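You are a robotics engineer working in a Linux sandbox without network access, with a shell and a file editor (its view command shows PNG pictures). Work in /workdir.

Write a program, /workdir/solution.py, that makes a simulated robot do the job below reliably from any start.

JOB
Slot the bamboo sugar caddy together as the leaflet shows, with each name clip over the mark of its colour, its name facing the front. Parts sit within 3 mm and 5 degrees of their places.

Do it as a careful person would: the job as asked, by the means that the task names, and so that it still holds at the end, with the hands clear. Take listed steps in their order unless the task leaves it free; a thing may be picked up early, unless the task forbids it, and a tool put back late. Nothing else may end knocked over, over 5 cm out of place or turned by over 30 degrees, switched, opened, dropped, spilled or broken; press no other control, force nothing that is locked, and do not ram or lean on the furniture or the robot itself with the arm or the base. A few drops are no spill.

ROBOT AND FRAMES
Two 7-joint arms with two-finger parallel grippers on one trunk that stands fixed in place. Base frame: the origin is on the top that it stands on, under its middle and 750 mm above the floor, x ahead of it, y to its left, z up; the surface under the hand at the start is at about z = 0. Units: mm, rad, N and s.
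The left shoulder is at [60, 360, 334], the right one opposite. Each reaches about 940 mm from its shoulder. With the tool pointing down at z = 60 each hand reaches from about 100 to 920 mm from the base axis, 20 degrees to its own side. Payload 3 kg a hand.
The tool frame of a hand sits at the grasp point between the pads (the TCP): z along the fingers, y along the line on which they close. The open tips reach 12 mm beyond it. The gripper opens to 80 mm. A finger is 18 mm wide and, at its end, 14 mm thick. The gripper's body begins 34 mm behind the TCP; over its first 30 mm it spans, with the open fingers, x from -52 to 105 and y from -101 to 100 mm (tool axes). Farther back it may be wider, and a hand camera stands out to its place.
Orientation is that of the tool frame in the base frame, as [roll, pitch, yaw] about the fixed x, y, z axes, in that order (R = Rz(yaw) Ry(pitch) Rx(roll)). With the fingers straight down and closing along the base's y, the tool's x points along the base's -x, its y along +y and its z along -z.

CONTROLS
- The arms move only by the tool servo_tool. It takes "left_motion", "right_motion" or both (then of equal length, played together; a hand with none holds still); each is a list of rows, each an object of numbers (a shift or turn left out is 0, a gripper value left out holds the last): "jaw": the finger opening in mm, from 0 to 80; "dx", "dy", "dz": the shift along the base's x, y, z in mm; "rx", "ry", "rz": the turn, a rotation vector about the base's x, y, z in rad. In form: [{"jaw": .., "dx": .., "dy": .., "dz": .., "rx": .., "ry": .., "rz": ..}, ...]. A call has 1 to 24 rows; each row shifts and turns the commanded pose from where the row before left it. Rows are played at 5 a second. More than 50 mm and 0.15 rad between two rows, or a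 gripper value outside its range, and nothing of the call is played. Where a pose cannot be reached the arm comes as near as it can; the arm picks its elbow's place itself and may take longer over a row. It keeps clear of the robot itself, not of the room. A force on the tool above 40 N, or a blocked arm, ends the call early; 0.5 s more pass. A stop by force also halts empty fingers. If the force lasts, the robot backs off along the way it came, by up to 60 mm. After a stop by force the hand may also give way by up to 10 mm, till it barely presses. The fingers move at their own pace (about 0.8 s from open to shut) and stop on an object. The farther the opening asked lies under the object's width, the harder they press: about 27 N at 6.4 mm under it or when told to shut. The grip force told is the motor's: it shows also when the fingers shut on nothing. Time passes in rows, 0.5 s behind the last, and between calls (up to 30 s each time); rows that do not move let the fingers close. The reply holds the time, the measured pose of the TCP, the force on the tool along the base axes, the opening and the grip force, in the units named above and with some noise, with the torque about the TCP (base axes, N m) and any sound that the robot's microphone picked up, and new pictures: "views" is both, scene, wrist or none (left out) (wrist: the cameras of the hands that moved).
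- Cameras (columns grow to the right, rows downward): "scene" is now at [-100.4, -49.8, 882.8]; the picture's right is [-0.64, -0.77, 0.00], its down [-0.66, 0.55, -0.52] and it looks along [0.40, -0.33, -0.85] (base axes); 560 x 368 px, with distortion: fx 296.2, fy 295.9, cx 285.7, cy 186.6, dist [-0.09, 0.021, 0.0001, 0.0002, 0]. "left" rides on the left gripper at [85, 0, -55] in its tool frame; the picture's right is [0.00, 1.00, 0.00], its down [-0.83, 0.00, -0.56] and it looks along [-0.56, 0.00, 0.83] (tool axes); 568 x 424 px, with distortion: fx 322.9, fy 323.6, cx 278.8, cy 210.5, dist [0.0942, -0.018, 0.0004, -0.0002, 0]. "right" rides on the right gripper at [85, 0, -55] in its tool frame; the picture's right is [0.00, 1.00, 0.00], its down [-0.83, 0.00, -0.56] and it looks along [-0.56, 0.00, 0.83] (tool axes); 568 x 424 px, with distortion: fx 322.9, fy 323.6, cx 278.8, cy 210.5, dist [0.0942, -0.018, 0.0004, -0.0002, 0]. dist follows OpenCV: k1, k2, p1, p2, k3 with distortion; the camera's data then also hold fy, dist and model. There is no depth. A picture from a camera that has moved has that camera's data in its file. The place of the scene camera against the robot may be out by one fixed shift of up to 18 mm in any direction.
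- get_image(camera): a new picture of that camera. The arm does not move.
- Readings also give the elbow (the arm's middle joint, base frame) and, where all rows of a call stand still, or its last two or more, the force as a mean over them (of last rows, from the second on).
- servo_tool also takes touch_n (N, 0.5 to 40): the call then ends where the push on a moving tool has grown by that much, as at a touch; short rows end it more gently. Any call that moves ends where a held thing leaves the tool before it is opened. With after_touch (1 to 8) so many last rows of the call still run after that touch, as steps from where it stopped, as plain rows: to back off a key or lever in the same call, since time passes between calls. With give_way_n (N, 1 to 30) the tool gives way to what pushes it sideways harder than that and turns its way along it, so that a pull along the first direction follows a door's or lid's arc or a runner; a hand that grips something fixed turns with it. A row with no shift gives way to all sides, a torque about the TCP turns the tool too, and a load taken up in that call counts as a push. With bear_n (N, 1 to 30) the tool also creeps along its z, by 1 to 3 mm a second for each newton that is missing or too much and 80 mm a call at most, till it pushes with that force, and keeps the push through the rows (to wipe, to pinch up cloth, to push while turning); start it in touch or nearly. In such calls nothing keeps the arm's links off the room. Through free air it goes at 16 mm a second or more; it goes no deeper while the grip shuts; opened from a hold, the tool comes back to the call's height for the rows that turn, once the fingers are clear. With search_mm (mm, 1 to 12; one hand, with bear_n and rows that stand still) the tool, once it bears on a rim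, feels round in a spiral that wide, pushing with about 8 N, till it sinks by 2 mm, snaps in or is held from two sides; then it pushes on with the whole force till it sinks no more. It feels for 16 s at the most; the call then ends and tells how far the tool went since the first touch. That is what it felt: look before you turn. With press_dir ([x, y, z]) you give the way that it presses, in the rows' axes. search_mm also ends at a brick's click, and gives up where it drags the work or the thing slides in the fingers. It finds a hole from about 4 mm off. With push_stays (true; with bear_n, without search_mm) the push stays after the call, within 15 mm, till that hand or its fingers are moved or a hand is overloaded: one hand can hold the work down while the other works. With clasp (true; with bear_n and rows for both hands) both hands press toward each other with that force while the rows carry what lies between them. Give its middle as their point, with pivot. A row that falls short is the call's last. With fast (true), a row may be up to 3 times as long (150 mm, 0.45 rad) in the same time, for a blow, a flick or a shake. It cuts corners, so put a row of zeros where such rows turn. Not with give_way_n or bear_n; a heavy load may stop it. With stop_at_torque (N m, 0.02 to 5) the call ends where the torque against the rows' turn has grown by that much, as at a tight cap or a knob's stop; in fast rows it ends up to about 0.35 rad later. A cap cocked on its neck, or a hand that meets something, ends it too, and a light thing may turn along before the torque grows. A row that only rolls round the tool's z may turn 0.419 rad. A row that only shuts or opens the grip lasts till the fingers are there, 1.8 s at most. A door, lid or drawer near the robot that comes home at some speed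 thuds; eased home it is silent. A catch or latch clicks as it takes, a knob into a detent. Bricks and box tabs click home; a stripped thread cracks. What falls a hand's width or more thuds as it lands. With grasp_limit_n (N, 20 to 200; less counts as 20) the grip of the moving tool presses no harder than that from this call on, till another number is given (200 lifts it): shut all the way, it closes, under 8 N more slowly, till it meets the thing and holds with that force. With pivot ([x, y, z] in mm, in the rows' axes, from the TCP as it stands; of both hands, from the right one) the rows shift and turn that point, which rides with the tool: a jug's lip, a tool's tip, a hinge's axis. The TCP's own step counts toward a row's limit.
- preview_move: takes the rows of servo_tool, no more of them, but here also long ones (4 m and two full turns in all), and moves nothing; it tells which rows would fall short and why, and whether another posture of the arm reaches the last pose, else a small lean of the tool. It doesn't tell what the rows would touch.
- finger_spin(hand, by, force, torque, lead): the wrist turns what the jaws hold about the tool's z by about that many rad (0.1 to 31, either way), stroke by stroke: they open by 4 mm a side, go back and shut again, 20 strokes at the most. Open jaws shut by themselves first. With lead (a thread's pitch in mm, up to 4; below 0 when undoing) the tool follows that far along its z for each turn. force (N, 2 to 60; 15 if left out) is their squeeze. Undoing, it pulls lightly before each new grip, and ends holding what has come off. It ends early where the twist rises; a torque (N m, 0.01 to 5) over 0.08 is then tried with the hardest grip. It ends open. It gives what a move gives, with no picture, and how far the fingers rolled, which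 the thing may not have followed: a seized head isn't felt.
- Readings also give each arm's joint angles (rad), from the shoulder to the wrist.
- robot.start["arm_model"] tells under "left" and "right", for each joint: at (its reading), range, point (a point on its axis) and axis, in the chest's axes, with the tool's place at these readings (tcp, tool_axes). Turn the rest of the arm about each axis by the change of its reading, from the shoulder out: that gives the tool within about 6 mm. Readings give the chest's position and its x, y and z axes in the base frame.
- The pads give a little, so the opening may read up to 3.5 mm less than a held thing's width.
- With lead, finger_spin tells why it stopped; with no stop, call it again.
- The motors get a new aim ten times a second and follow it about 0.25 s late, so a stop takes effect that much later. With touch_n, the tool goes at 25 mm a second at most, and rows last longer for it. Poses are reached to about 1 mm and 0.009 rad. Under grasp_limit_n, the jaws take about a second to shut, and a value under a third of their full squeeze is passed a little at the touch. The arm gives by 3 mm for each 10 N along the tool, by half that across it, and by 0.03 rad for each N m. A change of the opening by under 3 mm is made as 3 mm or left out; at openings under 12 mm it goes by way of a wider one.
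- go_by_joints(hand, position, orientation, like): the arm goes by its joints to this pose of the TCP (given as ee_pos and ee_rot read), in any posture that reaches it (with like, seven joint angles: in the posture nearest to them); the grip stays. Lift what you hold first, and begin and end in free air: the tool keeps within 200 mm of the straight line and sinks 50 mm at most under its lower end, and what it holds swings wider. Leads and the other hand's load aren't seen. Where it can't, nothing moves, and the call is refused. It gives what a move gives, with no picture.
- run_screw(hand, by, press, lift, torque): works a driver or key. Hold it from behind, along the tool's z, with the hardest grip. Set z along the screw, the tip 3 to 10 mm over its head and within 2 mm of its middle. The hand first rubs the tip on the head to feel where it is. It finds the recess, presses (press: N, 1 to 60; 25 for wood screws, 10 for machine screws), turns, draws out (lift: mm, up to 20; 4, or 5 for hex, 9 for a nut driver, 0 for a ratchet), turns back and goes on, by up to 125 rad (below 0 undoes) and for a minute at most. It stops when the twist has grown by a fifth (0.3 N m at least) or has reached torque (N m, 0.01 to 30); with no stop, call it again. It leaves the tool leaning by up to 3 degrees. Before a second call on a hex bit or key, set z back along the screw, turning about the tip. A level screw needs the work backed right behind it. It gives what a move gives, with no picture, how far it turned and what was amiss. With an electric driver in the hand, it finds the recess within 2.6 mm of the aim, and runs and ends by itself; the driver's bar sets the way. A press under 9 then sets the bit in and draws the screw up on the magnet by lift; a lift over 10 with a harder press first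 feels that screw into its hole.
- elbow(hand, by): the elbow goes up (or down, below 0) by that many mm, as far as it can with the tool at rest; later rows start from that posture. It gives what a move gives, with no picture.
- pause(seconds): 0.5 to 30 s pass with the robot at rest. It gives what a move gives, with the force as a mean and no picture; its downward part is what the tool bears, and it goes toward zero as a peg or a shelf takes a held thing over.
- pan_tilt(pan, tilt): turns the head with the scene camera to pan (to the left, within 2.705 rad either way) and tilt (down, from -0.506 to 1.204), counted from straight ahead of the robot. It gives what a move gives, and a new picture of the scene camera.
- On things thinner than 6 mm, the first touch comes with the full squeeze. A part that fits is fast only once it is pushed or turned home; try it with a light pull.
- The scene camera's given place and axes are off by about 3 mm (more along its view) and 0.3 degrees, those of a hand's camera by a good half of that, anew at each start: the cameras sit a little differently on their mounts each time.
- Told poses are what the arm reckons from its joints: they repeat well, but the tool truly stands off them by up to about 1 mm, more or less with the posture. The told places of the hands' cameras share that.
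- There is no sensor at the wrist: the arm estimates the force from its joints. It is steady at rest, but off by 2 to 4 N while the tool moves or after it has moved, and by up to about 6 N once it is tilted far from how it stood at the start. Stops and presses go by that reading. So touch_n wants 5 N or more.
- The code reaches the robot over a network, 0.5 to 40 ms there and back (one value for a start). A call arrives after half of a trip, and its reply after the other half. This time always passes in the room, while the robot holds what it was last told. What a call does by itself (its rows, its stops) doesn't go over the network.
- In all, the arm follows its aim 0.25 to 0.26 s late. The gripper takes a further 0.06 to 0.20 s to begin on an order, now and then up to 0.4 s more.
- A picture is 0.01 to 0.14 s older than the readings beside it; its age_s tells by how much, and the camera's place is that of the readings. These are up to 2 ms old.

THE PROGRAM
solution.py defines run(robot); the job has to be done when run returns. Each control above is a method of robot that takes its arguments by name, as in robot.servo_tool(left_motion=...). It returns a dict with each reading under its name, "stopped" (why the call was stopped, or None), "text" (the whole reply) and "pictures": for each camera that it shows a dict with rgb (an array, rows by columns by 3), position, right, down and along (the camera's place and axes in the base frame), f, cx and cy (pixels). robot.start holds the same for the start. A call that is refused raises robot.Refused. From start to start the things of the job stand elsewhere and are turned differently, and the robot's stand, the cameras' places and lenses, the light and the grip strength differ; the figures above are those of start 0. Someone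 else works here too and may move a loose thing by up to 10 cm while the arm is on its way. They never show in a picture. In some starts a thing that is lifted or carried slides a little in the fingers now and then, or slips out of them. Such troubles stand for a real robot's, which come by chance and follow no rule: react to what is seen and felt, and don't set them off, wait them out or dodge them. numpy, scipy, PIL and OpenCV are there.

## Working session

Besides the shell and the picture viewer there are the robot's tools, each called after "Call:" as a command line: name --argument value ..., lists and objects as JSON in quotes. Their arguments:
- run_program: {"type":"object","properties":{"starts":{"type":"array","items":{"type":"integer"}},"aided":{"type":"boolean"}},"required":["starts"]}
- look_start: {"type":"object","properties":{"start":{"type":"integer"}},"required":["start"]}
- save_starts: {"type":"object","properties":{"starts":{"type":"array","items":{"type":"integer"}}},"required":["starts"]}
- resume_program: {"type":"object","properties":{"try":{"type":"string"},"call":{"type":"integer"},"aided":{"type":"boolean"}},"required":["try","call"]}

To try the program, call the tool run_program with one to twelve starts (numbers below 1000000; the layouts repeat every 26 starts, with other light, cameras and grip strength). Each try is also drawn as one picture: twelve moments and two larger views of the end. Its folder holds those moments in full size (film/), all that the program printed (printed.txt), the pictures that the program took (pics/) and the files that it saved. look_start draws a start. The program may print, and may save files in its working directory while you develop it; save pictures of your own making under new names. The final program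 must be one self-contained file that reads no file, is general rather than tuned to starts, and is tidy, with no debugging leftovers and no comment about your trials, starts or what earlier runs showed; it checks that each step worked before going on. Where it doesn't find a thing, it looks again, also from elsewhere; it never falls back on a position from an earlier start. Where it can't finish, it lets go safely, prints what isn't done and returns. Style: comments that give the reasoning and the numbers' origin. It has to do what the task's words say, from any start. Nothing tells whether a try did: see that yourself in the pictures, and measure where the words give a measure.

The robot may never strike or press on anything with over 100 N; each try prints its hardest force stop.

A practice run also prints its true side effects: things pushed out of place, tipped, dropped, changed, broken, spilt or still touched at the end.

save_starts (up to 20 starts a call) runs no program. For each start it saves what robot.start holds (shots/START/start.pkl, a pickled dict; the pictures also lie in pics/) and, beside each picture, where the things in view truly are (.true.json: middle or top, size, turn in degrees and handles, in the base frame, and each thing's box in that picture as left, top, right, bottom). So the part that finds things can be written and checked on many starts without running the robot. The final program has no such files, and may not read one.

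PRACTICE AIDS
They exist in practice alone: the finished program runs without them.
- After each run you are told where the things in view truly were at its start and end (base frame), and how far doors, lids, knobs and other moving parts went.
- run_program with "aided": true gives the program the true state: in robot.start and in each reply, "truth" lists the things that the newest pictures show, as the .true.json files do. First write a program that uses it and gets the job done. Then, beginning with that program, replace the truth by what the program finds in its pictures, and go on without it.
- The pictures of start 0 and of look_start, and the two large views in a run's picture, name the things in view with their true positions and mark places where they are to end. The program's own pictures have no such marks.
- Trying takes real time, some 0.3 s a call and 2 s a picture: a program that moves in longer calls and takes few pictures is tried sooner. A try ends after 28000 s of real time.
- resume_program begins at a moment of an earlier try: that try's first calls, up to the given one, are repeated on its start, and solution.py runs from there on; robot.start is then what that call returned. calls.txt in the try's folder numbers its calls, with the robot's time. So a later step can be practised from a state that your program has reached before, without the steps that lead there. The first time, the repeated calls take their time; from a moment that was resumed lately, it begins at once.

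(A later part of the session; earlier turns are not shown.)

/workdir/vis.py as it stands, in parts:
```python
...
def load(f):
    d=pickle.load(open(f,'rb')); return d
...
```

```bash
cd /workdir; cat kin.py explib.py shapefit.py; cat vis.py mont.py tab.py
```

```text
import numpy as np, pickle, math
from scipy.spatial.transform import Rotation as Rot
def rz(a):
    a=np.asarray(a,float);c,s=np.cos(a),np.sin(a);o=np.zeros_like(a)
    return np.stack([np.stack([c,-s,o],-1),np.stack([s,c,o],-1),np.stack([o,o,o+1],-1)],-2)
def ry(a):
    a=np.asarray(a,float);c,s=np.cos(a),np.sin(a);o=np.zeros_like(a)
    return np.stack([np.stack([c,o,s],-1),np.stack([o,o+1,o],-1),np.stack([-s,o,c],-1)],-2)
LIM=np.array([[-2.86234, 2.86234], [-1.72788, 1.72788], [-2.86234, 2.86234], [0.10472, 3.03687], [-2.86234, 2.86234], [-0.57596, 3.12414], [-3.64774, 2.07694]])
S=np.array([60.,-360,334]); UP=np.array([82.5,0,316]); FO=np.array([-82.5,0,384]); HA=np.array([-88.,0,207])
def fk(q):
    q=np.asarray(q,float)
    R3=rz(q[...,0])@ry(q[...,1])@rz(q[...,2]); E=S+R3@UP
    R4=R3@ry(q[...,3]); W=E+R4@FO
    R6=R4@rz(q[...,4])@ry(q[...,5]); P=W+R6@HA
    return P,R6@rz(q[...,6]),E,W,R4
def ik(P,R,n=287,margin=0.0):
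    q7=np.linspace(LIM[6,0],LIM[6,1],n)
    R6=R@rz(-q7); v=P-R6@HA-S; d=np.linalg.norm(v,axis=1)
    a,b=np.linalg.norm(UP),np.linalg.norm(FO)
    with np.errstate(invalid='ignore'):
        q4=np.arccos((d*d-a*a-b*b)/(2*a*b))+math.atan2(82.5,316)+math.atan2(82.5,384)
        v4=ry(-q4)@UP+FO; v6=np.einsum('nji,nj->ni',R6,v)
        s5=np.arcsin(-v6[:,1]/v4[:,0])
    out=[]
    for q5 in (s5,np.where(s5>0,np.pi-s5,-np.pi-s5)):
        q6=np.arctan2(v4[:,0]*np.cos(q5),v4[:,2])-np.arctan2(v6[:,0],v6[:,2]); q6=(q6+2)%(2*np.pi)-2
        R3=R6@ry(-q6)@rz(-q5)@ry(-q4)
        for sg in (1,-1):
            q2=sg*np.arccos(np.clip(R3[:,2,2],-1,1)); q1=np.arctan2(sg*R3[:,1,2],sg*R3[:,0,2]); q3=np.arctan2(sg*R3[:,2,1],-sg*R3[:,2,0])
            out.append(np.stack([q1,q2,q3,q4,q5,q6,q7],1))
    Q=np.concatenate(out)
    return Q[np.all((Q>=LIM[:,0]+margin)&(Q<=LIM[:,1]-margin),1)]
def rear(q):
    P,R,E,W,R4=fk(q); ax=R4[...,0,1]
    return E[...,0]-110*np.abs(ax)-70*np.sqrt(1-ax*ax)
import numpy as np, math, pickle, os
from scipy.spatial.transform import Rotation as Rot
def rpy(r): return Rot.from_euler('xyz', r).as_matrix()
DOWN=np.array([[-1.,0,0],[0,1,0],[0,0,-1]])
def Rz(a): return Rot.from_euler('z',a).as_matrix()
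def Ry(a): return Rot.from_euler('y',a).as_matrix()
def Rx(a): return Rot.from_euler('x',a).as_matrix()
def down(yaw_deg, pitch_deg=0): return Rz(math.radians(yaw_deg))@Ry(math.radians(pitch_deg))@DOWN
class Arm:
    def __init__(s, robot, side):
        s.r=robot; s.side=side; s.last=robot.start; s.n=0
        s.shots=[]
    @property
    def p(s): return np.array(s.last[s.side+'_ee_pos'],float)
    @property
    def R(s): return rpy(s.last[s.side+'_ee_rot'])
    def rows(s,p,R,jaw=None,step=45,via=None):
        d=np.array(p,float)-s.p
        rv=Rot.from_matrix(R@s.R.T).as_rotvec() if R is not None else np.zeros(3)
        n=max(1,int(math.ceil(max(np.linalg.norm(d)/step,np.linalg.norm(rv)/0.14))))
        row=dict(dx=d[0]/n,dy=d[1]/n,dz=d[2]/n,rx=rv[0]/n,ry=rv[1]/n,rz=rv[2]/n)
        row={k:float(v) for k,v in row.items()}
        if jaw is not None: row['jaw']=float(jaw)
        return [dict(row) for _ in range(n)]
    def go(s,p,R=None,jaw=None,step=45,**kw):
        rows=s.rows(p,R,jaw,step)
        for i in range(0,len(rows),24):
            s.last=s.r.servo_tool(**{s.side+'_motion':rows[i:i+24]},**kw)
            if s.last['stopped']: print('STOP',s.last['stopped']); break
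        print('go',np.round(p,1),'->',s.p,'q',s.last[s.side+'_joint angles'],'F',s.last[s.side+'_contact_force'],'t',s.last['t'])
        return s.last
    def shot(s,name,cam=None):
        cam=cam or s.side
        r=s.r.get_image(camera=cam)
        pic=r['pictures'][cam]
        pickle.dump(dict(pic=pic,truth=r.get('truth'),p=s.p,R=s.R),open(name+'.pkl','wb'))
        from PIL import Image
        Image.fromarray(pic['rgb']).save(name+'.png')
        return r
import kin
CAM=np.array([85.,0,-55])
def look(target,dist,heading,elev):
    R=down(heading,elev-55.7)
    along=R@np.array([-0.563,0,0.8265])
    c=np.array(target,float)-dist*along
    return c-R@CAM,R
def best(P,R,q0):
    Q=kin.ik(np.array(P,float),R,margin=0.08)
    if not len(Q): return None
    _,_,E,W,_=kin.fk(Q)
    cost=np.abs(Q-q0)@np.array([1,1,1,1,.7,.5,.2])+0.1*np.maximum(0,-140-kin.rear(Q))+0.01*np.maximum(0,550-E[:,2])+0.5*np.abs(Q[:,2])
    return Q[np.argmin(cost)]
def lowest(q):
    P,R,E,W,_=kin.fk(q)
    pts=np.array([[x,y,z] for x in(-52,105) for y in (-101,101) for z in(-34,-70)]+[[0,50,12],[0,-50,12]])
    return P[...,None,:]+pts@np.swapaxes(R,-1,-2)
def goj(a,P,R,safe=175):
    q0=np.array(a.last['right_joint angles']); q=best(P,R,q0)
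    if q is None: print('NO IK',P); return False
    path=q0+(q-q0)*np.linspace(0,1,30)[:,None]
    pts=lowest(path)
    print('goj',np.round(P),'q',np.round(q,2),'rear',kin.rear(path).min().round(),'minz',pts[...,2].min().round(),'minx',pts[...,0].min().round())
    if a.r is None: a.last={'right_joint angles':q}; return False
    try: a.last=a.r.go_by_joints(hand='right',position=[float(v) for v in P],orientation=[float(v) for v in Rot.from_matrix(R).as_euler('xyz')],like=[float(v) for v in q])
    except Exception as e: print('REFUSED',e); return False
    print('   ->',a.p,a.last['right_joint angles'],a.last['t'],a.last['stopped'])
    return True
M=np.diag([1.,-1,1])
def gol(a,P,R):
    q0=np.array(a.last['left_joint angles']); q=best(M@P,M@R@M,q0)
    if q is None: print('NO IK',P); return False
    print('gol',np.round(P),np.round(q,2))
    a.last=a.r.go_by_joints(hand='left',position=[float(v) for v in P],orientation=[float(v) for v in Rot.from_matrix(R).as_euler('xyz')],like=[float(v) for v in q])
    print('   ->',a.last['left_ee_pos'],a.last['left_joint angles'],a.last['t'],a.last['stopped'])
def settle(a): a.last=a.r.pause(seconds=0.5)
def jaw(a,w,**kw):
    a.last=a.r.servo_tool(right_motion=[{'jaw':float(w)},{},{}],**kw); print('jaw',w,a.last['right_gripper_width'],a.last['right_grasp_force'],a.last['right_contact_force'],a.last['stopped'])
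class Cmd(Arm):
    """keeps the commanded pose"""
    def sync(s,P=None,R=None): s.cp=s.p if P is None else np.array(P,float); s.cR=s.R if R is None else R
    def go(s,p,R=None,jaw=None,step=45,still=0,**kw):
        R=s.cR if R is None else R
        d=np.array(p,float)-s.cp; rv=Rot.from_matrix(R@s.cR.T).as_rotvec()
        n=max(1,int(math.ceil(max(np.linalg.norm(d)/step,np.linalg.norm(rv)/0.14))))
        row={k:float(v) for k,v in dict(dx=d[0]/n,dy=d[1]/n,dz=d[2]/n,rx=rv[0]/n,ry=rv[1]/n,rz=rv[2]/n).items()}
        if jaw is not None: row['jaw']=float(jaw)
        s.last=s.r.servo_tool(right_motion=[row]*n+[{}]*still,**kw)
        s.cp=np.array(p,float); s.cR=R
        print('go',np.round(p,1),'err',np.round(s.p-s.cp,1),np.round(Rot.from_matrix(s.R@R.T).as_rotvec()*1000),'q',s.last['right_joint angles'],'F',s.last['right_contact_force'],'t',s.last['t'],(s.last['stopped'] or '')[:90])
        if s.last['stopped']:
            s.sync()
            if 'asked' not in s.last['stopped']: raise SystemExit
    def j(s,P,R):
        if not goj(s,np.array(P,float),R) or s.last['stopped']: raise SystemExit
        s.sync(P,R); print('    err',np.round(s.p-s.cp,1),np.round(Rot.from_matrix(s.R@R.T).as_rotvec()*1000))
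import pickle,sys
for f in ('p0_head','p1_math','p2_shape','p3_view'): exec(open(f'src/{f}.py').read())
np.set_printoptions(precision=2,suppress=True,linewidth=160)
LIE=pose(R=rot(0,-math.pi/2))   # slab z -> +y
def finger_shape():
    side=[(0,-7),(0,13.5),(16,13.5),(16,-5),(28,-24),(28,-36),(10,-36),(10,-22),(5,-7)][::-1]
    return Shape(Slab(side,23,pose(R=rot(2,math.pi/2))))
FING=finger_shape()
def blinds(d,w):
    T=pose(d['p'],d['R']); return [(FING,T@flat(0,w/2-0.7)),(FING,T@flat(0,0,0,180)@flat(0,w/2-0.7))]
P0=dict(x=363,y=-469,z=8,yaw=-2,floor=16,sl=15.5,sw=3.2,sx=42,sy=58,nx=-82,nd=127,post=-64,kx=-53,kz=116,fx=70,fz=66,nh=2.9,
  fin_x=10,fin_y=-270,fin_z=18,fin_yaw=0,fs1=-82,fs2=82,fsh=2.9,fa=-68,fb=15,fc=70,
  c0=0,c1=0,c2=0,c3=0,c4=0,c5=0,
  wx=0,wy=290,wz=5,wyaw=0,hx=39,hL=135,hW=137,hy=0, fhx=10,fhL=75,fhW=95,fhy=-270)
def build(p):
    holes=[box(sx*p['sx']-p['sl'],sx*p['sx']+p['sl'],y*p['sy']-p['sw'],y*p['sy']+p['sw']) for sx in(-1,1) for y in(-1,0,1)]
    floor=Slab(box(-97,97,-121,121),p['floor'],flat(0,0,p['floor']/2)@LIE,holes)
    side=[(-97,p['floor']),(97,p['floor']),(97,p['fz']),(p['fx'],p['fz']),(p['kx'],p['kz']),(p['post'],151)]+slot(p['nx'],151,p['nd'],p['nh'])+[(-97,151)]
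    base=Shape(floor,*[Slab(side,5,flat(0,y)) for y in(-118.5,118.5)])
    fin=[(-95,0),(95,0),(95,50)]+slot(p['fs2'],50,25,p['fsh'])+[(p['fc'],50),(p['fb'],75)]+slot(0,75,37.5,p['fsh'])+[(-p['fb'],75),(p['fa'],100)]+slot(p['fs1'],100,50,p['fsh'])+[(-95,100)]
    fin=Shape(Slab(fin,5))
    T=flat(p['x'],p['y'],p['z'],p['yaw'])
    out=[(base,T)]
    F=T@flat(p['fin_x'],p['fin_y'],p['fin_z'],p['fin_yaw'])
    out+=[(fin,F@flat(0,y)) for y in(-65,0,65)]
    out.append((Shape(Slab(box(-p['fhL'],p['fhL'],-p['fhW'],p['fhW']),18,flat(0,0,9)@LIE)),T@flat(p['fhx'],p['fhy'])))
    W=T@flat(p['wx'],p['wy'],p['wz'],p['wyaw'])
    for x,h in((-76,100),(4,75),(154,50)):
        o=[(-115,0)]+sum([slot(y,0,h/2) for y in(-58,0,58)],[])+[(115,0),(115,h),(-115,h)]
        out.append((Shape(Slab(o,5)),W@flat(x-10,0,0,90)))
    out.append((Shape(Slab([(-131,0),(131,0),(131,46),(123,54),(-123,54),(-131,46)],5)),W@flat(74,0,0,90)))
    out.append((Shape(Slab(box(-p['hL'],p['hL'],-p['hW'],p['hW']),18,flat(0,0,9)@LIE)),T@flat(p['hx']-10,290+p['hy'])))
    return out
def mount(p): return nudge(np.array([p['c0'],p['c1'],p['c2'],p['c3']/100,p['c4']/100,p['c5']/100]))
def draw(v,E,s=2):
    im=cv2.resize(np.clip(v.rgb*220/np.percentile(v.rgb,98),0,255).astype(np.uint8),None,fx=s,fy=s,interpolation=cv2.INTER_CUBIC)
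    for u in v.project(E[:,0]): cv2.circle(im,tuple(np.round(((u+.5)*s-.5)*8).astype(int)),6,(255,0,0),-1,cv2.LINE_AA,3)
    return im
def bundle(views,p,keys,reaches,build=build):
    for reach in reaches:
        B=build(p); E=np.concatenate([placed(s.edges,T) for s,T in B])
        obs=[]
        for v in views:
            v.cam=v.told@mount(p); m=np.flatnonzero(v.visible(E,B)); obs.append((m,)+v.find_edges(E[m],reach))
        def res(p):
            E=np.concatenate([placed(s.edges,T) for s,T in build(p)])
            return np.concatenate([((v.project(E[m,0],v.told@mount(p))-uv)*n).sum(1) for v,(m,uv,n,w) in zip(views,obs)])
        r=res(p); w=np.concatenate([o[3] for o in obs])
        J=np.stack([(res({**p,k:p[k]+1e-3})-r)/1e-3 for k in keys],1)
        d=np.zeros(len(keys))
        for _ in range(5):
            ww=w/(1+((r+J@d)/(reach/3))**2)
            d=-np.linalg.solve(J.T@(J*ww[:,None])+0.05*np.eye(len(keys)),J.T@(ww*r))
        for k,x in zip(keys,d): p[k]+=x
        print(reach,'rms',np.sqrt((ww*(r+J@d)**2).sum()/ww.sum()).round(3),ww.sum().round(),len(r))
    print({k:round(float(p[k]),2) for k in keys})
    return p
if __name__=='__main__':
    names='top top2 w0 w1 s1 w2 k0 f1 f1b f2 n1 n2 s2 n3 f3 top3'.split()
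    views=[]
    for n in names:
        d=pickle.load(open(f'runs/005_start12/{n}.pkl','rb')); views.append(View(d['pic'],blinds(d,80)))
    p=dict(P0)
    k1='x y z yaw c0 c1 c2 c3 c4 c5 fin_x fin_y wx wy hx hy fhx fhy'.split()
    p=bundle(views,p,k1,(8,8,6,5,4))
    p=bundle(views,p,list(P0),(4,3,3,2,2,2))
    pickle.dump(p,open('shape_p.pkl','wb'))
    B=build(p); E=np.concatenate([placed(s.edges,T) for s,T in B])
    ims=[draw(v,E[v.visible(E,B)],1.6) for v in [views[names.index(n)] for n in('top2','w2','f2','n1')]]
    cv2.imwrite('pics/m.png',np.vstack([np.hstack(ims[:2]),np.hstack(ims[2:])])[...,::-1])
import numpy as np, cv2, pickle, json
def load(f):
    d=pickle.load(open(f,'rb')); return d
def KD(p): return np.array([[p['f'],0,p['cx']],[0,p.get('fy',p['f']),p['cy']],[0,0,1.]]),np.array(p['dist'],float)
def axes(p): return np.array([p['right'],p['down'],p['along']],float)
def proj(p,X):
    X=np.asarray(X,float); c=(X-np.array(p['position']))@axes(p).T
    x=c[...,0]/c[...,2]; y=c[...,1]/c[...,2]; r2=x*x+y*y
    k1,k2,p1,p2,k3=p['dist']; g=1+k1*r2+k2*r2*r2+k3*r2**3
    xd=x*g+2*p1*x*y+p2*(r2+2*x*x); yd=y*g+p1*(r2+2*y*y)+2*p2*x*y
    return np.stack([p['f']*xd+p['cx'],p['fy']*yd+p['cy']],-1)
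def ray(p,uv):
    K,D=KD(p); u=cv2.undistortPointsIter(np.array(uv,float).reshape(-1,1,2),K,D,None,None,(3,30,1e-9)).reshape(-1,2)
    return np.c_[u,np.ones(len(u))]@axes(p)
def onplane(p,uv,n,d):
    r=ray(p,uv); o=np.array(p['position']); t=(d-o@n)/(r@n); return o+r*t[:,None]
def rect(p,O,U,V,w,h,s,img=None):
    u,v=np.meshgrid(np.arange(int(w*s))/s,np.arange(int(h*s))/s)
    X=np.array(O)+u[...,None]*np.array(U)+v[...,None]*np.array(V)
    m=proj(p,X).astype(np.float32)
    return cv2.remap(p['rgb'] if img is None else img,m[...,0],m[...,1],cv2.INTER_CUBIC)
def save(f,rgb): cv2.imwrite(f,np.ascontiguousarray(rgb[...,::-1]))
def grid(im,x0,y0,s,step=10,flipy=False,col=(255,0,0)):
    im=im.copy(); h,w=im.shape[:2]
    for x in np.arange(np.ceil(x0/step)*step,x0+w/s,step):
        c=int(round((x-x0)*s)); 
        for y in np.arange(0,h/s+step,step):
            yy=(np.floor(y0/step)*step-y) if flipy else (np.ceil(y0/step)*step+y)
            r=int(round(((y0-yy) if flipy else (yy-y0))*s))
            if 0<=r<h and 0<=c<w: cv2.drawMarker(im,(c,r),col,cv2.MARKER_CROSS,3,1)
            if abs(x-np.ceil(x0/step)*step)<1e-6 and yy%(2*step)==0: cv2.putText(im,'%d'%yy,(0,r+4),0,0.38,(255,255,0),1)
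        if x%(2*step)==0: cv2.putText(im,'%d'%x,(c-10,10),0,0.38,(255,255,0),1)
    return im
def bright(im,g=None,gamma=1.0):
    g=g or 230/np.percentile(im,98); return (np.clip(im*g/255.,0,1)**gamma*255).astype(np.uint8)
import sys,cv2,numpy as np
def mont(files,cols=3,gain=None,scale=1,out='/workdir/pics/m.png',rot=False):
    ims=[]
    for f in files:
        im=cv2.imread(f)
        if rot: im=cv2.rotate(im,cv2.ROTATE_180)
        g=gain or 200/np.percentile(im,97)
        im=np.clip(im*g,0,255).astype(np.uint8)
        if scale!=1: im=cv2.resize(im,None,fx=scale,fy=scale,interpolation=cv2.INTER_CUBIC if scale>1 else cv2.INTER_AREA)
        cv2.putText(im,f.split('/')[-1][:-4],(5,18),0,0.6,(0,255,255),1); ims.append(im)
    while len(ims)%cols: ims.append(ims[0]*0)
    cv2.imwrite(out,np.vstack([np.hstack(ims[i:i+cols]) for i in range(0,len(ims),cols)]))
if __name__=='__main__':
    d=sys.argv[1]; cols=int(sys.argv[2]); sc=float(sys.argv[3])
    mont([f'{d}/{n}.png' for n in sys.argv[4:]],cols,scale=sc)
import json,glob,sys,pickle
for s in range(26):
    th={}
    fs=glob.glob(f'shots/{s}/pics/*.true.json')
    if not fs: continue
    for f in fs:
        for t in json.load(open(f))['things']:
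            th[(t['name'],tuple(t['centre']))]=t
    st=pickle.load(open(f'shots/{s}/start.pkl','rb'))
    print('== start',s,st['left_ee_pos'],st['right_ee_pos'],st['head pan, tilt'],st['chest position'], st['pictures']['scene']['position'])
    for k in sorted(th):
        t=th[k]; print('   ',t['name'],t['centre'],t['size'],t['yaw'],t['tilt'], {a:b for a,b in t.items() if a not in('name','centre','size','yaw','tilt','box','foot_top_z')} or '')
```

```bash
cd /workdir; cat shapefit2.py solution.py; python3 tab.py | head -80; ls runs/*; ls shots/0 shots/0/pics
```

```text
from shapefit import *
p=pickle.load(open('shape_p.pkl','rb'))
p.update(rx=165,ry=-20,ryaw=0,rz=0,ft=6,rt=5,th=5.8,gap=2.8,top=45,web=40,lf=16,lb=24,cl=20,y0=-105,y1=-35,y2=35,y3=105,rL=135,rW=20)
def build2(p):
    T=flat(p['x'],p['y'],p['z'],p['yaw'])@flat(p['rx'],p['ry'],p['rz'],p['ryaw'])
    t,g=p['th'],p['gap']
    o=[(-t,p['lb']),(-g,p['lb']+2),(-g,p['web']),(g,p['web']),(g,p['lf']+2),(t,p['lf']),(t,p['top']),(-t,p['top'])]
    clip=Shape(Slab(o,2*p['cl']),step=2)
    rail=Shape(Slab(box(-p['rW'],p['rW'],0,p['ft']),2*p['rL']),Slab(box(-p['rt']/2,p['rt']/2,p['ft'],40),2*p['rL']))
    return [(rail,T)]+[(clip,T@flat(0,p[f'y{i}'])) for i in range(4)]
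views=[]
for r,n,w in [('005',n,80) for n in 'k0 k1 k2 k2b f2 f1 f1b s1 top'.split()]+[('007','clip_pre',30),('007','clip_at',30)]:
    d=pickle.load(open(f'runs/{r}_start12/{n}.pkl','rb')); views.append(View(d['pic'],blinds(d,w)))
p=bundle(views,p,'rx ry rz ryaw ft'.split(),(8,6,5,4),build2)
p=bundle(views,p,'rx ry rz ryaw ft rt th gap top web lf lb cl y0 y1 y2 y3 rL rW'.split(),(5,4,3,3,2,2),build2)
B=build2(p); E=np.concatenate([placed(s.edges,T) for s,T in B])
ims=[draw(v,E[v.visible(E,B)],1.5) for v in [views[i] for i in(2,9)]]
cv2.imwrite('pics/m.png',np.hstack(ims)[...,::-1])
import kin
def jac(q):
    P,R,*_=kin.fk(q); Q=q+1e-5*np.eye(7); P2,R2,*_=kin.fk(Q)
    return np.r_[((P2-P)/1e-5).T,(Rotation.from_matrix(R2@R.T).as_rotvec()/1e-5).T]
def sim(q,d,rv=(0,0,0),n=40):
    q=np.array(q,float)
    for i in range(n): q=q+np.linalg.pinv(jac(q))@np.r_[d,rv]/n
    return q
print(sim([0.717,-0.421,0.148,2.752,-0.18,1.086,-0.59],[0,0,-121]),[0.651,-0.065,0.176,2.815,-0.335,0.688,-0.419])
print(sim([0.07,-0.354,0.134,2.644,0.058,0.852,0.157],[0,0,0],[0,0,np.pi/2]),[0.309,-0.354,-0.106,2.646,-0.051,0.852,-1.33])
print(sim([-1.925,0.681,1.845,2.313,-0.73,1.162,-1.21],[0,0,-207]),[-1.424,0.707,1.114,2.379,-1.07,0.726,-1.021])
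import sys; sys.path.insert(0,'/workdir')
from explib import *
def run(robot):
    a=Cmd(robot,'right')
    l=Arm(robot,'left'); l.go([500,250,350],down(0)); a.last=l.last
    T=np.array([600,-100,380.])
    a.j([500,-300,330],down(0))
    gol(a,*look(T+[0,0,-35],235,-90,0))
    K=Rz(math.radians(-2)); O=np.array([362.9,-468.9,0])
    def w(x,y,z): return O+K@np.array([x,y,z])
    parts=[('high',w(-86,319,109),88,20),('mid',w(-6,319,84),88,0),('low',w(144,319,59),88,0),('sign',w(74,290,63),88,0)]
    for n,P,h,t in parts:
        print('=====',n); R=down(h,t)
        a.j(P*[1,1,0]+[0,0,230],R); settle(a); print(a.p-a.cp)
        a.go(P+[0,0,40],R,jaw=30,still=2); a.shot(n+'_pre')
        a.go(P,R,step=10,still=2); a.shot(n+'_at'); jaw(a,0); a.shot(n+'_held')
        for dz in (5,10,15,20,30): a.go(P+[0,0,dz],R,step=5,still=2)
        a.go(P*[1,1,0]+[0,0,270],R,still=2); a.shot(n+'_up')
        a.j([500,-300,330],down(45,t))
        a.j(T+[29*(n!='sign'),0,0],down(0,t)); settle(a); a.shot(n+'_L','left'); a.shot(n+'_own')
        a.j([500,-300,330],down(45,t))
        a.j(P*[1,1,0]+[0,0,270],R); a.go(P+[0,0,35],R,still=2)
        a.go(P+[0,0,-2],R,step=4,touch_n=8)
        jaw(a,30); a.go(P*[1,1,0]+[0,0,230],R)
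    print(a.last['text'])
== start 0 [588.2, -56.6, 299.0] [401.0, -538.6, 258.7] [-0.695, 1.023] [-0.0, 0.1, 333.9] [-100.4  -49.8  882.8]
    caddy base [276.0, -513.0, 84.0] [242.0, 194.0, 151.0] 88.0 0 
    clip rail [441.0, -538.0, 28.0] [270.0, 40.0, 40.0] 88.0 0 
    fin holder [278.0, -784.0, 17.0] [190.0, 150.0, 18.0] 88.0 0 
    header sign [360.0, -226.0, 40.0] [262.0, 5.0, 54.0] 88.0 0 
    high cross wall [200.0, -221.0, 63.0] [230.0, 5.0, 100.0] 88.0 0 
    long grey board [306.0, -514.0, 4.0] [870.0, 340.0, 8.0] 88.0 0 
    low cross wall [430.0, -228.0, 38.0] [230.0, 5.0, 50.0] 88.0 0 
    middle cross wall [280.0, -223.0, 51.0] [230.0, 5.0, 75.0] 88.0 0 
    name clip [437.0, -643.0, 39.0] [40.0, 12.0, 29.0] 88.0 0 
    name clip [440.0, -573.0, 39.0] [40.0, 12.0, 29.0] 88.0 0 
    name clip [442.0, -503.0, 39.0] [40.0, 12.0, 29.0] 88.0 0 
    name clip [444.0, -433.0, 39.0] [40.0, 12.0, 29.0] 88.0 0 
    stepped fin [280.0, -719.0, 71.0] [190.0, 5.0, 111.0] 178.0 0 
    wall holder [315.0, -224.0, 17.0] [274.0, 270.0, 18.0] 88.0 0 
== start 1 [557.7, -45.7, 266.0] [378.6, -404.8, 325.6] [-0.885, 1.093] [0.2, 0.0, 334.1] [-114.4  -55.7  877.6]
    caddy base [325.0, -464.0, 84.0] [242.0, 194.0, 151.0] 91.0 0 
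    clip rail [490.0, -480.0, 28.0] [270.0, 40.0, 40.0] 91.0 0 
    header sign [393.0, -173.0, 40.0] [262.0, 5.0, 54.0] 91.0 0 
    high cross wall [233.0, -176.0, 63.0] [230.0, 5.0, 100.0] 91.0 0 
    long grey board [355.0, -464.0, 4.0] [870.0, 340.0, 8.0] 91.0 0 
    low cross wall [463.0, -171.0, 38.0] [230.0, 5.0, 50.0] 91.0 0 
    middle cross wall [313.0, -174.0, 51.0] [230.0, 5.0, 75.0] 91.0 0 
    name clip [488.0, -375.0, 39.0] [40.0, 12.0, 29.0] 91.0 0 
    name clip [489.0, -445.0, 39.0] [40.0, 12.0, 29.0] 91.0 0 
    name clip [491.0, -515.0, 39.0] [40.0, 12.0, 29.0] 91.0 0 
    name clip [493.0, -585.0, 39.0] [40.0, 12.0, 29.0] 91.0 0 
    stepped fin [340.0, -669.0, 71.0] [190.0, 5.0, 111.0] -179.0 0 
    stepped fin [341.0, -734.0, 71.0] [190.0, 5.0, 111.0] -179.0 0 
    stepped fin [343.0, -799.0, 71.0] [190.0, 5.0, 111.0] -179.0 0 
    wall holder [348.0, -174.0, 17.0] [274.0, 270.0, 18.0] 91.0 0 
== start 2 [484.9, -9.1, 343.4] [369.4, -515.6, 266.7] [-0.6, 0.995] [0.2, 0.0, 334.0] [-94.1 -45.1 885. ]
    caddy base [361.0, -514.0, 84.0] [242.0, 194.0, 151.0] 91.0 0 
    clip rail [526.0, -533.0, 28.0] [270.0, 40.0, 40.0] 91.0 0 
    fin holder [374.0, -784.0, 17.0] [190.0, 150.0, 18.0] 91.0 0 
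    header sign [433.0, -224.0, 40.0] [262.0, 5.0, 54.0] 91.0 0 
    high cross wall [273.0, -225.0, 63.0] [230.0, 5.0, 100.0] 91.0 0 
    leaflet [81.0, -683.0, 133.0] [420.0, 193.0, 265.0] 91.0 0 
    long grey board [391.0, -514.0, 4.0] [870.0, 340.0, 8.0] 91.0 0 
    low cross wall [503.0, -223.0, 38.0] [230.0, 5.0, 50.0] 91.0 0 
    middle cross wall [353.0, -224.0, 51.0] [230.0, 5.0, 75.0] 91.0 0 
    name clip [525.0, -428.0, 39.0] [40.0, 12.0, 29.0] 91.0 0 
    name clip [526.0, -568.0, 39.0] [40.0, 12.0, 29.0] 91.0 0 
    name clip [526.0, -498.0, 39.0] [40.0, 12.0, 29.0] 91.0 0 
    name clip [527.0, -638.0, 39.0] [40.0, 12.0, 29.0] 91.0 0 
    stepped fin [373.0, -719.0, 71.0] [190.0, 5.0, 111.0] -179.0 0 
    stepped fin [374.0, -849.0, 71.0] [190.0, 5.0, 111.0] -179.0 0 
    stepped fin [374.0, -784.0, 71.0] [190.0, 5.0, 111.0] -179.0 0 
== start 3 [555.5, -70.8, 333.0] [407.3, -493.2, 368.9] [-0.555, 1.028] [0.1, -0.1, 334.1] [-94.5 -40.6 882.4]
    caddy base [314.0, -422.0, 84.0] [242.0, 194.0, 151.0] 88.0 0 
    clip rail [478.0, -448.0, 28.0] [270.0, 40.0, 40.0] 88.0 0 
    fin holder [315.0, -693.0, 17.0] [190.0, 150.0, 18.0] 88.0 0 
    header sign [399.0, -135.0, 40.0] [262.0, 5.0, 54.0] 88.0 0 
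    high cross wall [239.0, -130.0, 63.0] [230.0, 5.0, 100.0] 88.0 0 
    long grey board [344.0, -423.0, 4.0] [870.0, 340.0, 8.0] 88.0 0 
    low cross wall [469.0, -138.0, 38.0] [230.0, 5.0, 50.0] 88.0 0 
    middle cross wall [319.0, -132.0, 51.0] [230.0, 5.0, 75.0] 88.0 0 
    name clip [474.0, -553.0, 39.0] [40.0, 12.0, 29.0] 88.0 0 
    name clip [477.0, -483.0, 39.0] [40.0, 12.0, 29.0] 88.0 0 
    name clip [479.0, -413.0, 39.0] [40.0, 12.0, 29.0] 88.0 0 
    name clip [482.0, -343.0, 39.0] [40.0, 12.0, 29.0] 88.0 0 
    stepped fin [312.0, -758.0, 71.0] [190.0, 5.0, 111.0] 178.0 0 
    stepped fin [315.0, -693.0, 71.0] [190.0, 5.0, 111.0] 178.0 0 
    stepped fin [317.0, -628.0, 71.0] [190.0, 5.0, 111.0] 178.0 0 
    wall holder [354.0, -134.0, 17.0] [274.0, 270.0, 18.0] 88.0 0 
== start 4 [624.8, -6.7, 321.3] [387.1, -515.5, 304.2] [-0.548, 0.984] [-0.1, 0.0, 334.0] [-91.2 -42.  885.9]
    caddy base [380.0, -456.0, 84.0] [242.0, 194.0, 151.0] 90.0 0 
    clip rail [545.0, -477.0, 28.0] [270.0, 40.0, 40.0] 90.0 0 
    fin holder [388.0, -726.0, 17.0] [190.0, 150.0, 18.0] 90.0 0 
    header sign [457.0, -167.0, 40.0] [262.0, 5.0, 54.0] 90.0 0 
    high cross wall [297.0, -165.0, 63.0] [230.0, 5.0, 100.0] 90.0 0 
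    long grey board [410.0, -456.0, 4.0] [870.0, 340.0, 8.0] 90.0 0 
    low cross wall [527.0, -167.0, 38.0] [230.0, 5.0, 50.0] 90.0 0 
    middle cross wall [377.0, -166.0, 51.0] [230.0, 5.0, 75.0] 90.0 0 
    name clip [544.0, -582.0, 39.0] [40.0, 12.0, 29.0] 90.0 0 
    name clip [545.0, -512.0, 39.0] [40.0, 12.0, 29.0] 90.0 0 
    name clip [545.0, -442.0, 39.0] [40.0, 12.0, 29.0] 90.0 0 
    name clip [546.0, -372.0, 39.0] [40.0, 12.0, 29.0] 90.0 0 
    stepped fin [388.0, -791.0, 71.0] [190.0, 5.0, 111.0] 180.0 0 
    stepped fin [388.0, -726.0, 71.0] [190.0, 5.0, 111.0] 180.0 0 
runs/002_start1:
pics

runs/004_start2:
a0.pkl
a0.png
a1.pkl
a1.png
a2.pkl
a2.png
a3.pkl
a3.png
a4.pkl
a4.png
a5.pkl
a5.png
calls.txt
film
film.png
pics
printed.txt
solution.py

runs/005_start12:
calls.txt
f1.pkl
f1.png
f1b.pkl
f1b.png
f2.pkl
f2.png
f3.pkl
f3.png
film
film.png
k0.pkl
k0.png
k1.pkl
k1.png
k2.pkl
k2.png
k2b.pkl
k2b.png
n1.pkl
n1.png
n2.pkl
n2.png
n3.pkl
n3.png
pics
printed.txt
s1.pkl
s1.png
s2.pkl
s2.png
solution.py
top.pkl
top.png
top2.pkl
top2.png
top3.pkl
top3.png
w0.pkl
w0.png
w1.pkl
w1.png
w2.pkl
w2.png

runs/006_start12:
calls.txt
film
film.png
h0.pkl
h0.png
h90.pkl
h90.png
h90c.pkl
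h90c.png
hb.pkl
hb.png
hb2.pkl
hb2.png
hm90.pkl
hm90.png
own30.pkl
own30.png
own5.pkl
own5.png
pics
printed.txt
solution.py

runs/007_start12:
calls.txt
clip_L.pkl
clip_L.png
clip_L45.pkl
clip_L45.png
clip_L90.pkl
clip_L90.png
clip_at.pkl
clip_at.png
clip_held.pkl
clip_held.png
clip_own.pkl
clip_own.png
clip_pre.pkl
clip_pre.png
clip_up.pkl
clip_up.png
film
film.png
fin_L.pkl
fin_L.png
fin_L45.pkl
fin_L45.png
fin_at.pkl
fin_at.png
fin_held.pkl
fin_held.png
fin_own.pkl
fin_own.png
fin_pre.pkl
fin_pre.png
fin_up.pkl
fin_up.png
high_L.pkl
high_L.png
high_L45.pkl
high_L45.png
high_at.pkl
high_at.png
high_held.pkl
high_held.png
high_own.pkl
high_own.png
high_pre.pkl
high_pre.png
high_up.pkl
high_up.png
low_L.pkl
low_L.png
low_L45.pkl
low_L45.png
low_at.pkl
low_at.png
low_held.pkl
low_held.png
low_own.pkl
low_own.png
low_pre.pkl
low_pre.png
low_up.pkl
low_up.png
mid_L.pkl
mid_L.png
mid_L45.pkl
mid_L45.png
mid_at.pkl
mid_at.png
mid_held.pkl
mid_held.png
mid_own.pkl
mid_own.png
mid_pre.pkl
mid_pre.png
mid_up.pkl
mid_up.png
pics
printed.txt
sign_L.pkl
sign_L.png
sign_L45.pkl
sign_L45.png
sign_at.pkl
sign_at.png
sign_held.pkl
sign_held.png
sign_own.pkl
sign_own.png
sign_pre.pkl
sign_pre.png
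sign_up.pkl
sign_up.png
solution.py

runs/008_start12:
calls.txt
film
film.png
high_L.pkl
high_L.png
high_at.pkl
high_at.png
high_held.pkl
high_held.png
high_own.pkl
high_own.png
high_pre.pkl
high_pre.png
high_up.pkl
high_up.png
low_L.pkl
low_L.png
low_at.pkl
low_at.png
low_held.pkl
low_held.png
low_own.pkl
low_own.png
low_pre.pkl
low_pre.png
low_up.pkl
low_up.png
mid_L.pkl
mid_L.png
mid_at.pkl
mid_at.png
mid_held.pkl
mid_held.png
mid_own.pkl
mid_own.png
mid_pre.pkl
mid_pre.png
mid_up.pkl
mid_up.png
pics
printed.txt
sign_L.pkl
sign_L.png
sign_at.pkl
sign_at.png
sign_held.pkl
sign_held.png
sign_own.pkl
sign_own.png
sign_pre.pkl
sign_pre.png
sign_up.pkl
sign_up.png
solution.py
shots/0:
pics
start.pkl

shots/0/pics:
000_left.json
000_left.png
000_left.true.json
000_right.json
000_right.png
000_right.true.json
000_scene.json
000_scene.png
000_scene.true.jsonTraceback (most recent call last):
  File "/workdir/tab.py", line 12, in <module>
    t=th[k]; print('   ',t['name'],t['centre'],t['size'],t['yaw'],t['tilt'], {a:b for a,b in t.items() if a not in('name','centre','size','yaw','tilt','box','foot_top_z')} or '')
             ~~~~~^^^^^^^^^^^^^^^^^^^^^^^^^^^^^^^^^^^^^^^^^^^^^^^^^^^^^^^^^^^^^^^^^^^^^^^^^^^^^^^^^^^^^^^^^^^^^^^^^^^^^^^^^^^^^^^^^^^^^^^^^^^^^^^^^^^^^^^^^^^^^^^^^^^^^^^^^^^^^^^^
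BrokenPipeError: [Errno 32] Broken pipe
```

View /workdir/start0/pics/000_scene.png

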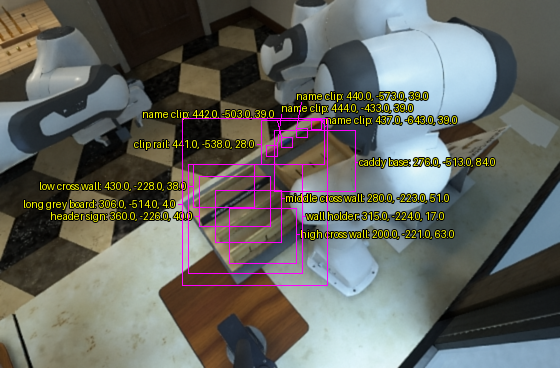

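```bash
cd /workdir; python3 mont.py runs/005_start12 3 1 top top2 top3 w0 f2 k1; python3 - <<'E'
import pickle,numpy as np
for n in 'top top2 top3 w0 f2 k1'.split():
    d=pickle.load(open(f'runs/005_start12/{n}.pkl','rb')); print(n,d['p'],d['pic']['position'],d['pic']['along'], [k for k in d['pic']])
E
python3 - <<'E'
import json,glob,pickle
for s in range(26):
    th={}
    for f in glob.glob(f'/workdir/shots/{s}/pics/*.true.json'):
        for t in json.load(open(f))['things']:
            th[t['name']]=t
    st=pickle.load(open(f'/workdir/shots/{s}/start.pkl','rb'))
    g=lambda n:(th[n]['centre'][:2],th[n]['yaw']) if n in th else None
    print(s,'base',g('caddy base'),'board',g('long grey board'),'leaf',g('leaflet'),'R',st['right_ee_pos'],'L',st['left_ee_pos'], [n for n in th if n not in ('caddy base','long grey board','leaflet','clip rail','fin holder','header sign','high cross wall','low cross wall','middle cross wall','name clip','stepped fin','wall holder')])
E
```

```text
top [ 402.4 -469.1  306.3] [ 363.6 -469.1  398.6] [-0.0047 -0.0042 -1.    ] ['position', 'right', 'down', 'along', 'f', 'cx', 'cy', 'fy', 'dist', 'model', 'age_s', 'rgb']
top2 [ 402.3 -469.1  207.1] [ 363.5 -469.2  299.5] [-2.7e-03 -1.0e-04 -1.0e+00] ['position', 'right', 'down', 'along', 'f', 'cx', 'cy', 'fy', 'dist', 'model', 'age_s', 'rgb']
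top3 [ 363.4 -508.6  206.2] [ 364.1 -469.6  298.6] [ 4.0e-04  1.3e-03 -1.0e+00] ['position', 'right', 'down', 'along', 'f', 'cx', 'cy', 'fy', 'dist', 'model', 'age_s', 'rgb']
w0 [ 440.6 -178.7  277.1] [ 401.4 -178.3  369.1] [ 0.0061 -0.0058 -1.    ] ['position', 'right', 'down', 'along', 'f', 'cx', 'cy', 'fy', 'dist', 'model', 'age_s', 'rgb']
f2 [ 489.6 -479.4  126.5] [ 577.1 -502.5  171.9] [-0.6211  0.1639 -0.7664] ['position', 'right', 'down', 'along', 'f', 'cx', 'cy', 'fy', 'dist', 'model', 'age_s', 'rgb']
k1 [ 526.6 -421.8  125.1] [ 527.3 -490.4  198.7] [-0.0018  0.3364 -0.9417] ['position', 'right', 'down', 'along', 'f', 'cx', 'cy', 'fy', 'dist', 'model', 'age_s', 'rgb']
0 base ([276.0, -513.0], 88.0) board ([306.0, -514.0], 88.0) leaf None R [401.0, -538.6, 258.7] L [588.2, -56.6, 299.0] []
1 base ([325.0, -464.0], 91.0) board ([355.0, -464.0], 91.0) leaf None R [378.6, -404.8, 325.6] L [557.7, -45.7, 266.0] []
2 base ([361.0, -514.0], 91.0) board ([391.0, -514.0], 91.0) leaf ([81.0, -683.0], 91.0) R [369.4, -515.6, 266.7] L [484.9, -9.1, 343.4] []
3 base ([314.0, -422.0], 88.0) board ([344.0, -423.0], 88.0) leaf None R [407.3, -493.2, 368.9] L [555.5, -70.8, 333.0] []
4 base ([380.0, -456.0], 90.0) board ([410.0, -456.0], 90.0) leaf None R [387.1, -515.5, 304.2] L [624.8, -6.7, 321.3] []
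5 base ([368.0, -471.0], 87.0) board ([398.0, -472.0], 87.0) leaf None R [350.2, -387.2, 359.5] L [557.6, -49.9, 307.5] []
6 base ([338.0, -480.0], 90.0) board ([368.0, -480.0], 90.0) leaf None R [411.6, -523.3, 301.3] L [587.0, -89.0, 349.2] []
7 base ([338.0, -501.0], 92.0) board ([368.0, -500.0], 92.0) leaf None R [410.1, -514.4, 322.9] L [651.7, -18.0, 292.9] []
8 base ([362.0, -487.0], 89.0) board ([392.0, -488.0], 89.0) leaf None R [383.2, -461.3, 360.8] L [623.1, -56.4, 310.8] []
9 base ([331.0, -476.0], 90.0) board ([361.0, -476.0], 90.0) leaf None R [378.8, -442.9, 349.5] L [591.2, -102.3, 274.2] []
10 base ([313.0, -463.0], 90.0) board ([343.0, -463.0], 90.0) leaf None R [356.8, -520.3, 265.1] L [484.9, -16.4, 274.3] []
11 base ([324.0, -417.0], 3.0) board ([350.0, -393.0], 90.0) leaf None R [337.1, -461.1, 277.5] L [582.8, -23.2, 324.3] []
12 base ([363.0, -469.0], 88.0) board ([393.0, -470.0], 88.0) leaf None R [316.8, -414.6, 368.0] L [483.9, -28.1, 292.3] []
13 base ([298.0, -503.0], 91.0) board ([328.0, -502.0], 91.0) leaf None R [329.3, -494.7, 348.6] L [635.9, -43.9, 268.0] []
14 base ([379.0, -517.0], 91.0) board ([409.0, -517.0], 91.0) leaf None R [456.3, -493.3, 303.6] L [555.4, -45.0, 292.2] []
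15 base ([310.0, -412.0], 90.0) board ([340.0, -412.0], 90.0) leaf None R [301.2, -441.7, 326.1] L [571.1, -74.5, 262.4] []
16 base ([392.0, -457.0], 92.0) board ([422.0, -456.0], 92.0) leaf None R [363.7, -564.7, 269.5] L [553.7, -82.1, 296.9] []
17 base ([373.0, -495.0], 91.0) board ([403.0, -495.0], 91.0) leaf ([68.0, -687.0], 96.0) R [363.6, -564.8, 287.3] L [485.3, -0.6, 358.0] []
18 base ([326.0, -486.0], 90.0) board ([356.0, -486.0], 90.0) leaf None R [410.7, -536.7, 366.3] L [484.2, -32.4, 312.8] []
19 base ([362.0, -496.0], -7.0) board ([402.0, -466.0], 90.0) leaf None R [384.4, -540.3, 314.8] L [518.4, -16.5, 343.7] []
20 base ([340.0, -413.0], 91.0) board ([369.0, -412.0], 91.0) leaf None R [313.9, -447.0, 365.4] L [615.0, -22.5, 303.5] []
21 base ([313.0, -456.0], 89.0) board ([343.0, -456.0], 89.0) leaf None R [425.5, -440.3, 332.7] L [558.0, -48.9, 312.6] []
22 base ([328.0, -429.0], 89.0) board ([358.0, -429.0], 89.0) leaf None R [461.2, -488.4, 293.3] L [628.7, -48.9, 271.8] []
23 base ([382.0, -460.0], 92.0) board ([412.0, -459.0], 92.0) leaf None R [402.2, -518.1, 319.3] L [624.8, -40.0, 285.1] []
24 base ([318.0, -420.0], 90.0) board ([348.0, -420.0], 90.0) leaf None R [303.4, -458.0, 324.7] L [549.2, -110.3, 320.1] []
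25 base ([328.0, -446.0], 86.0) board ([347.0, -435.0], 91.0) leaf None R [340.5, -385.0, 357.0] L [548.9, -110.7, 329.0] []
```

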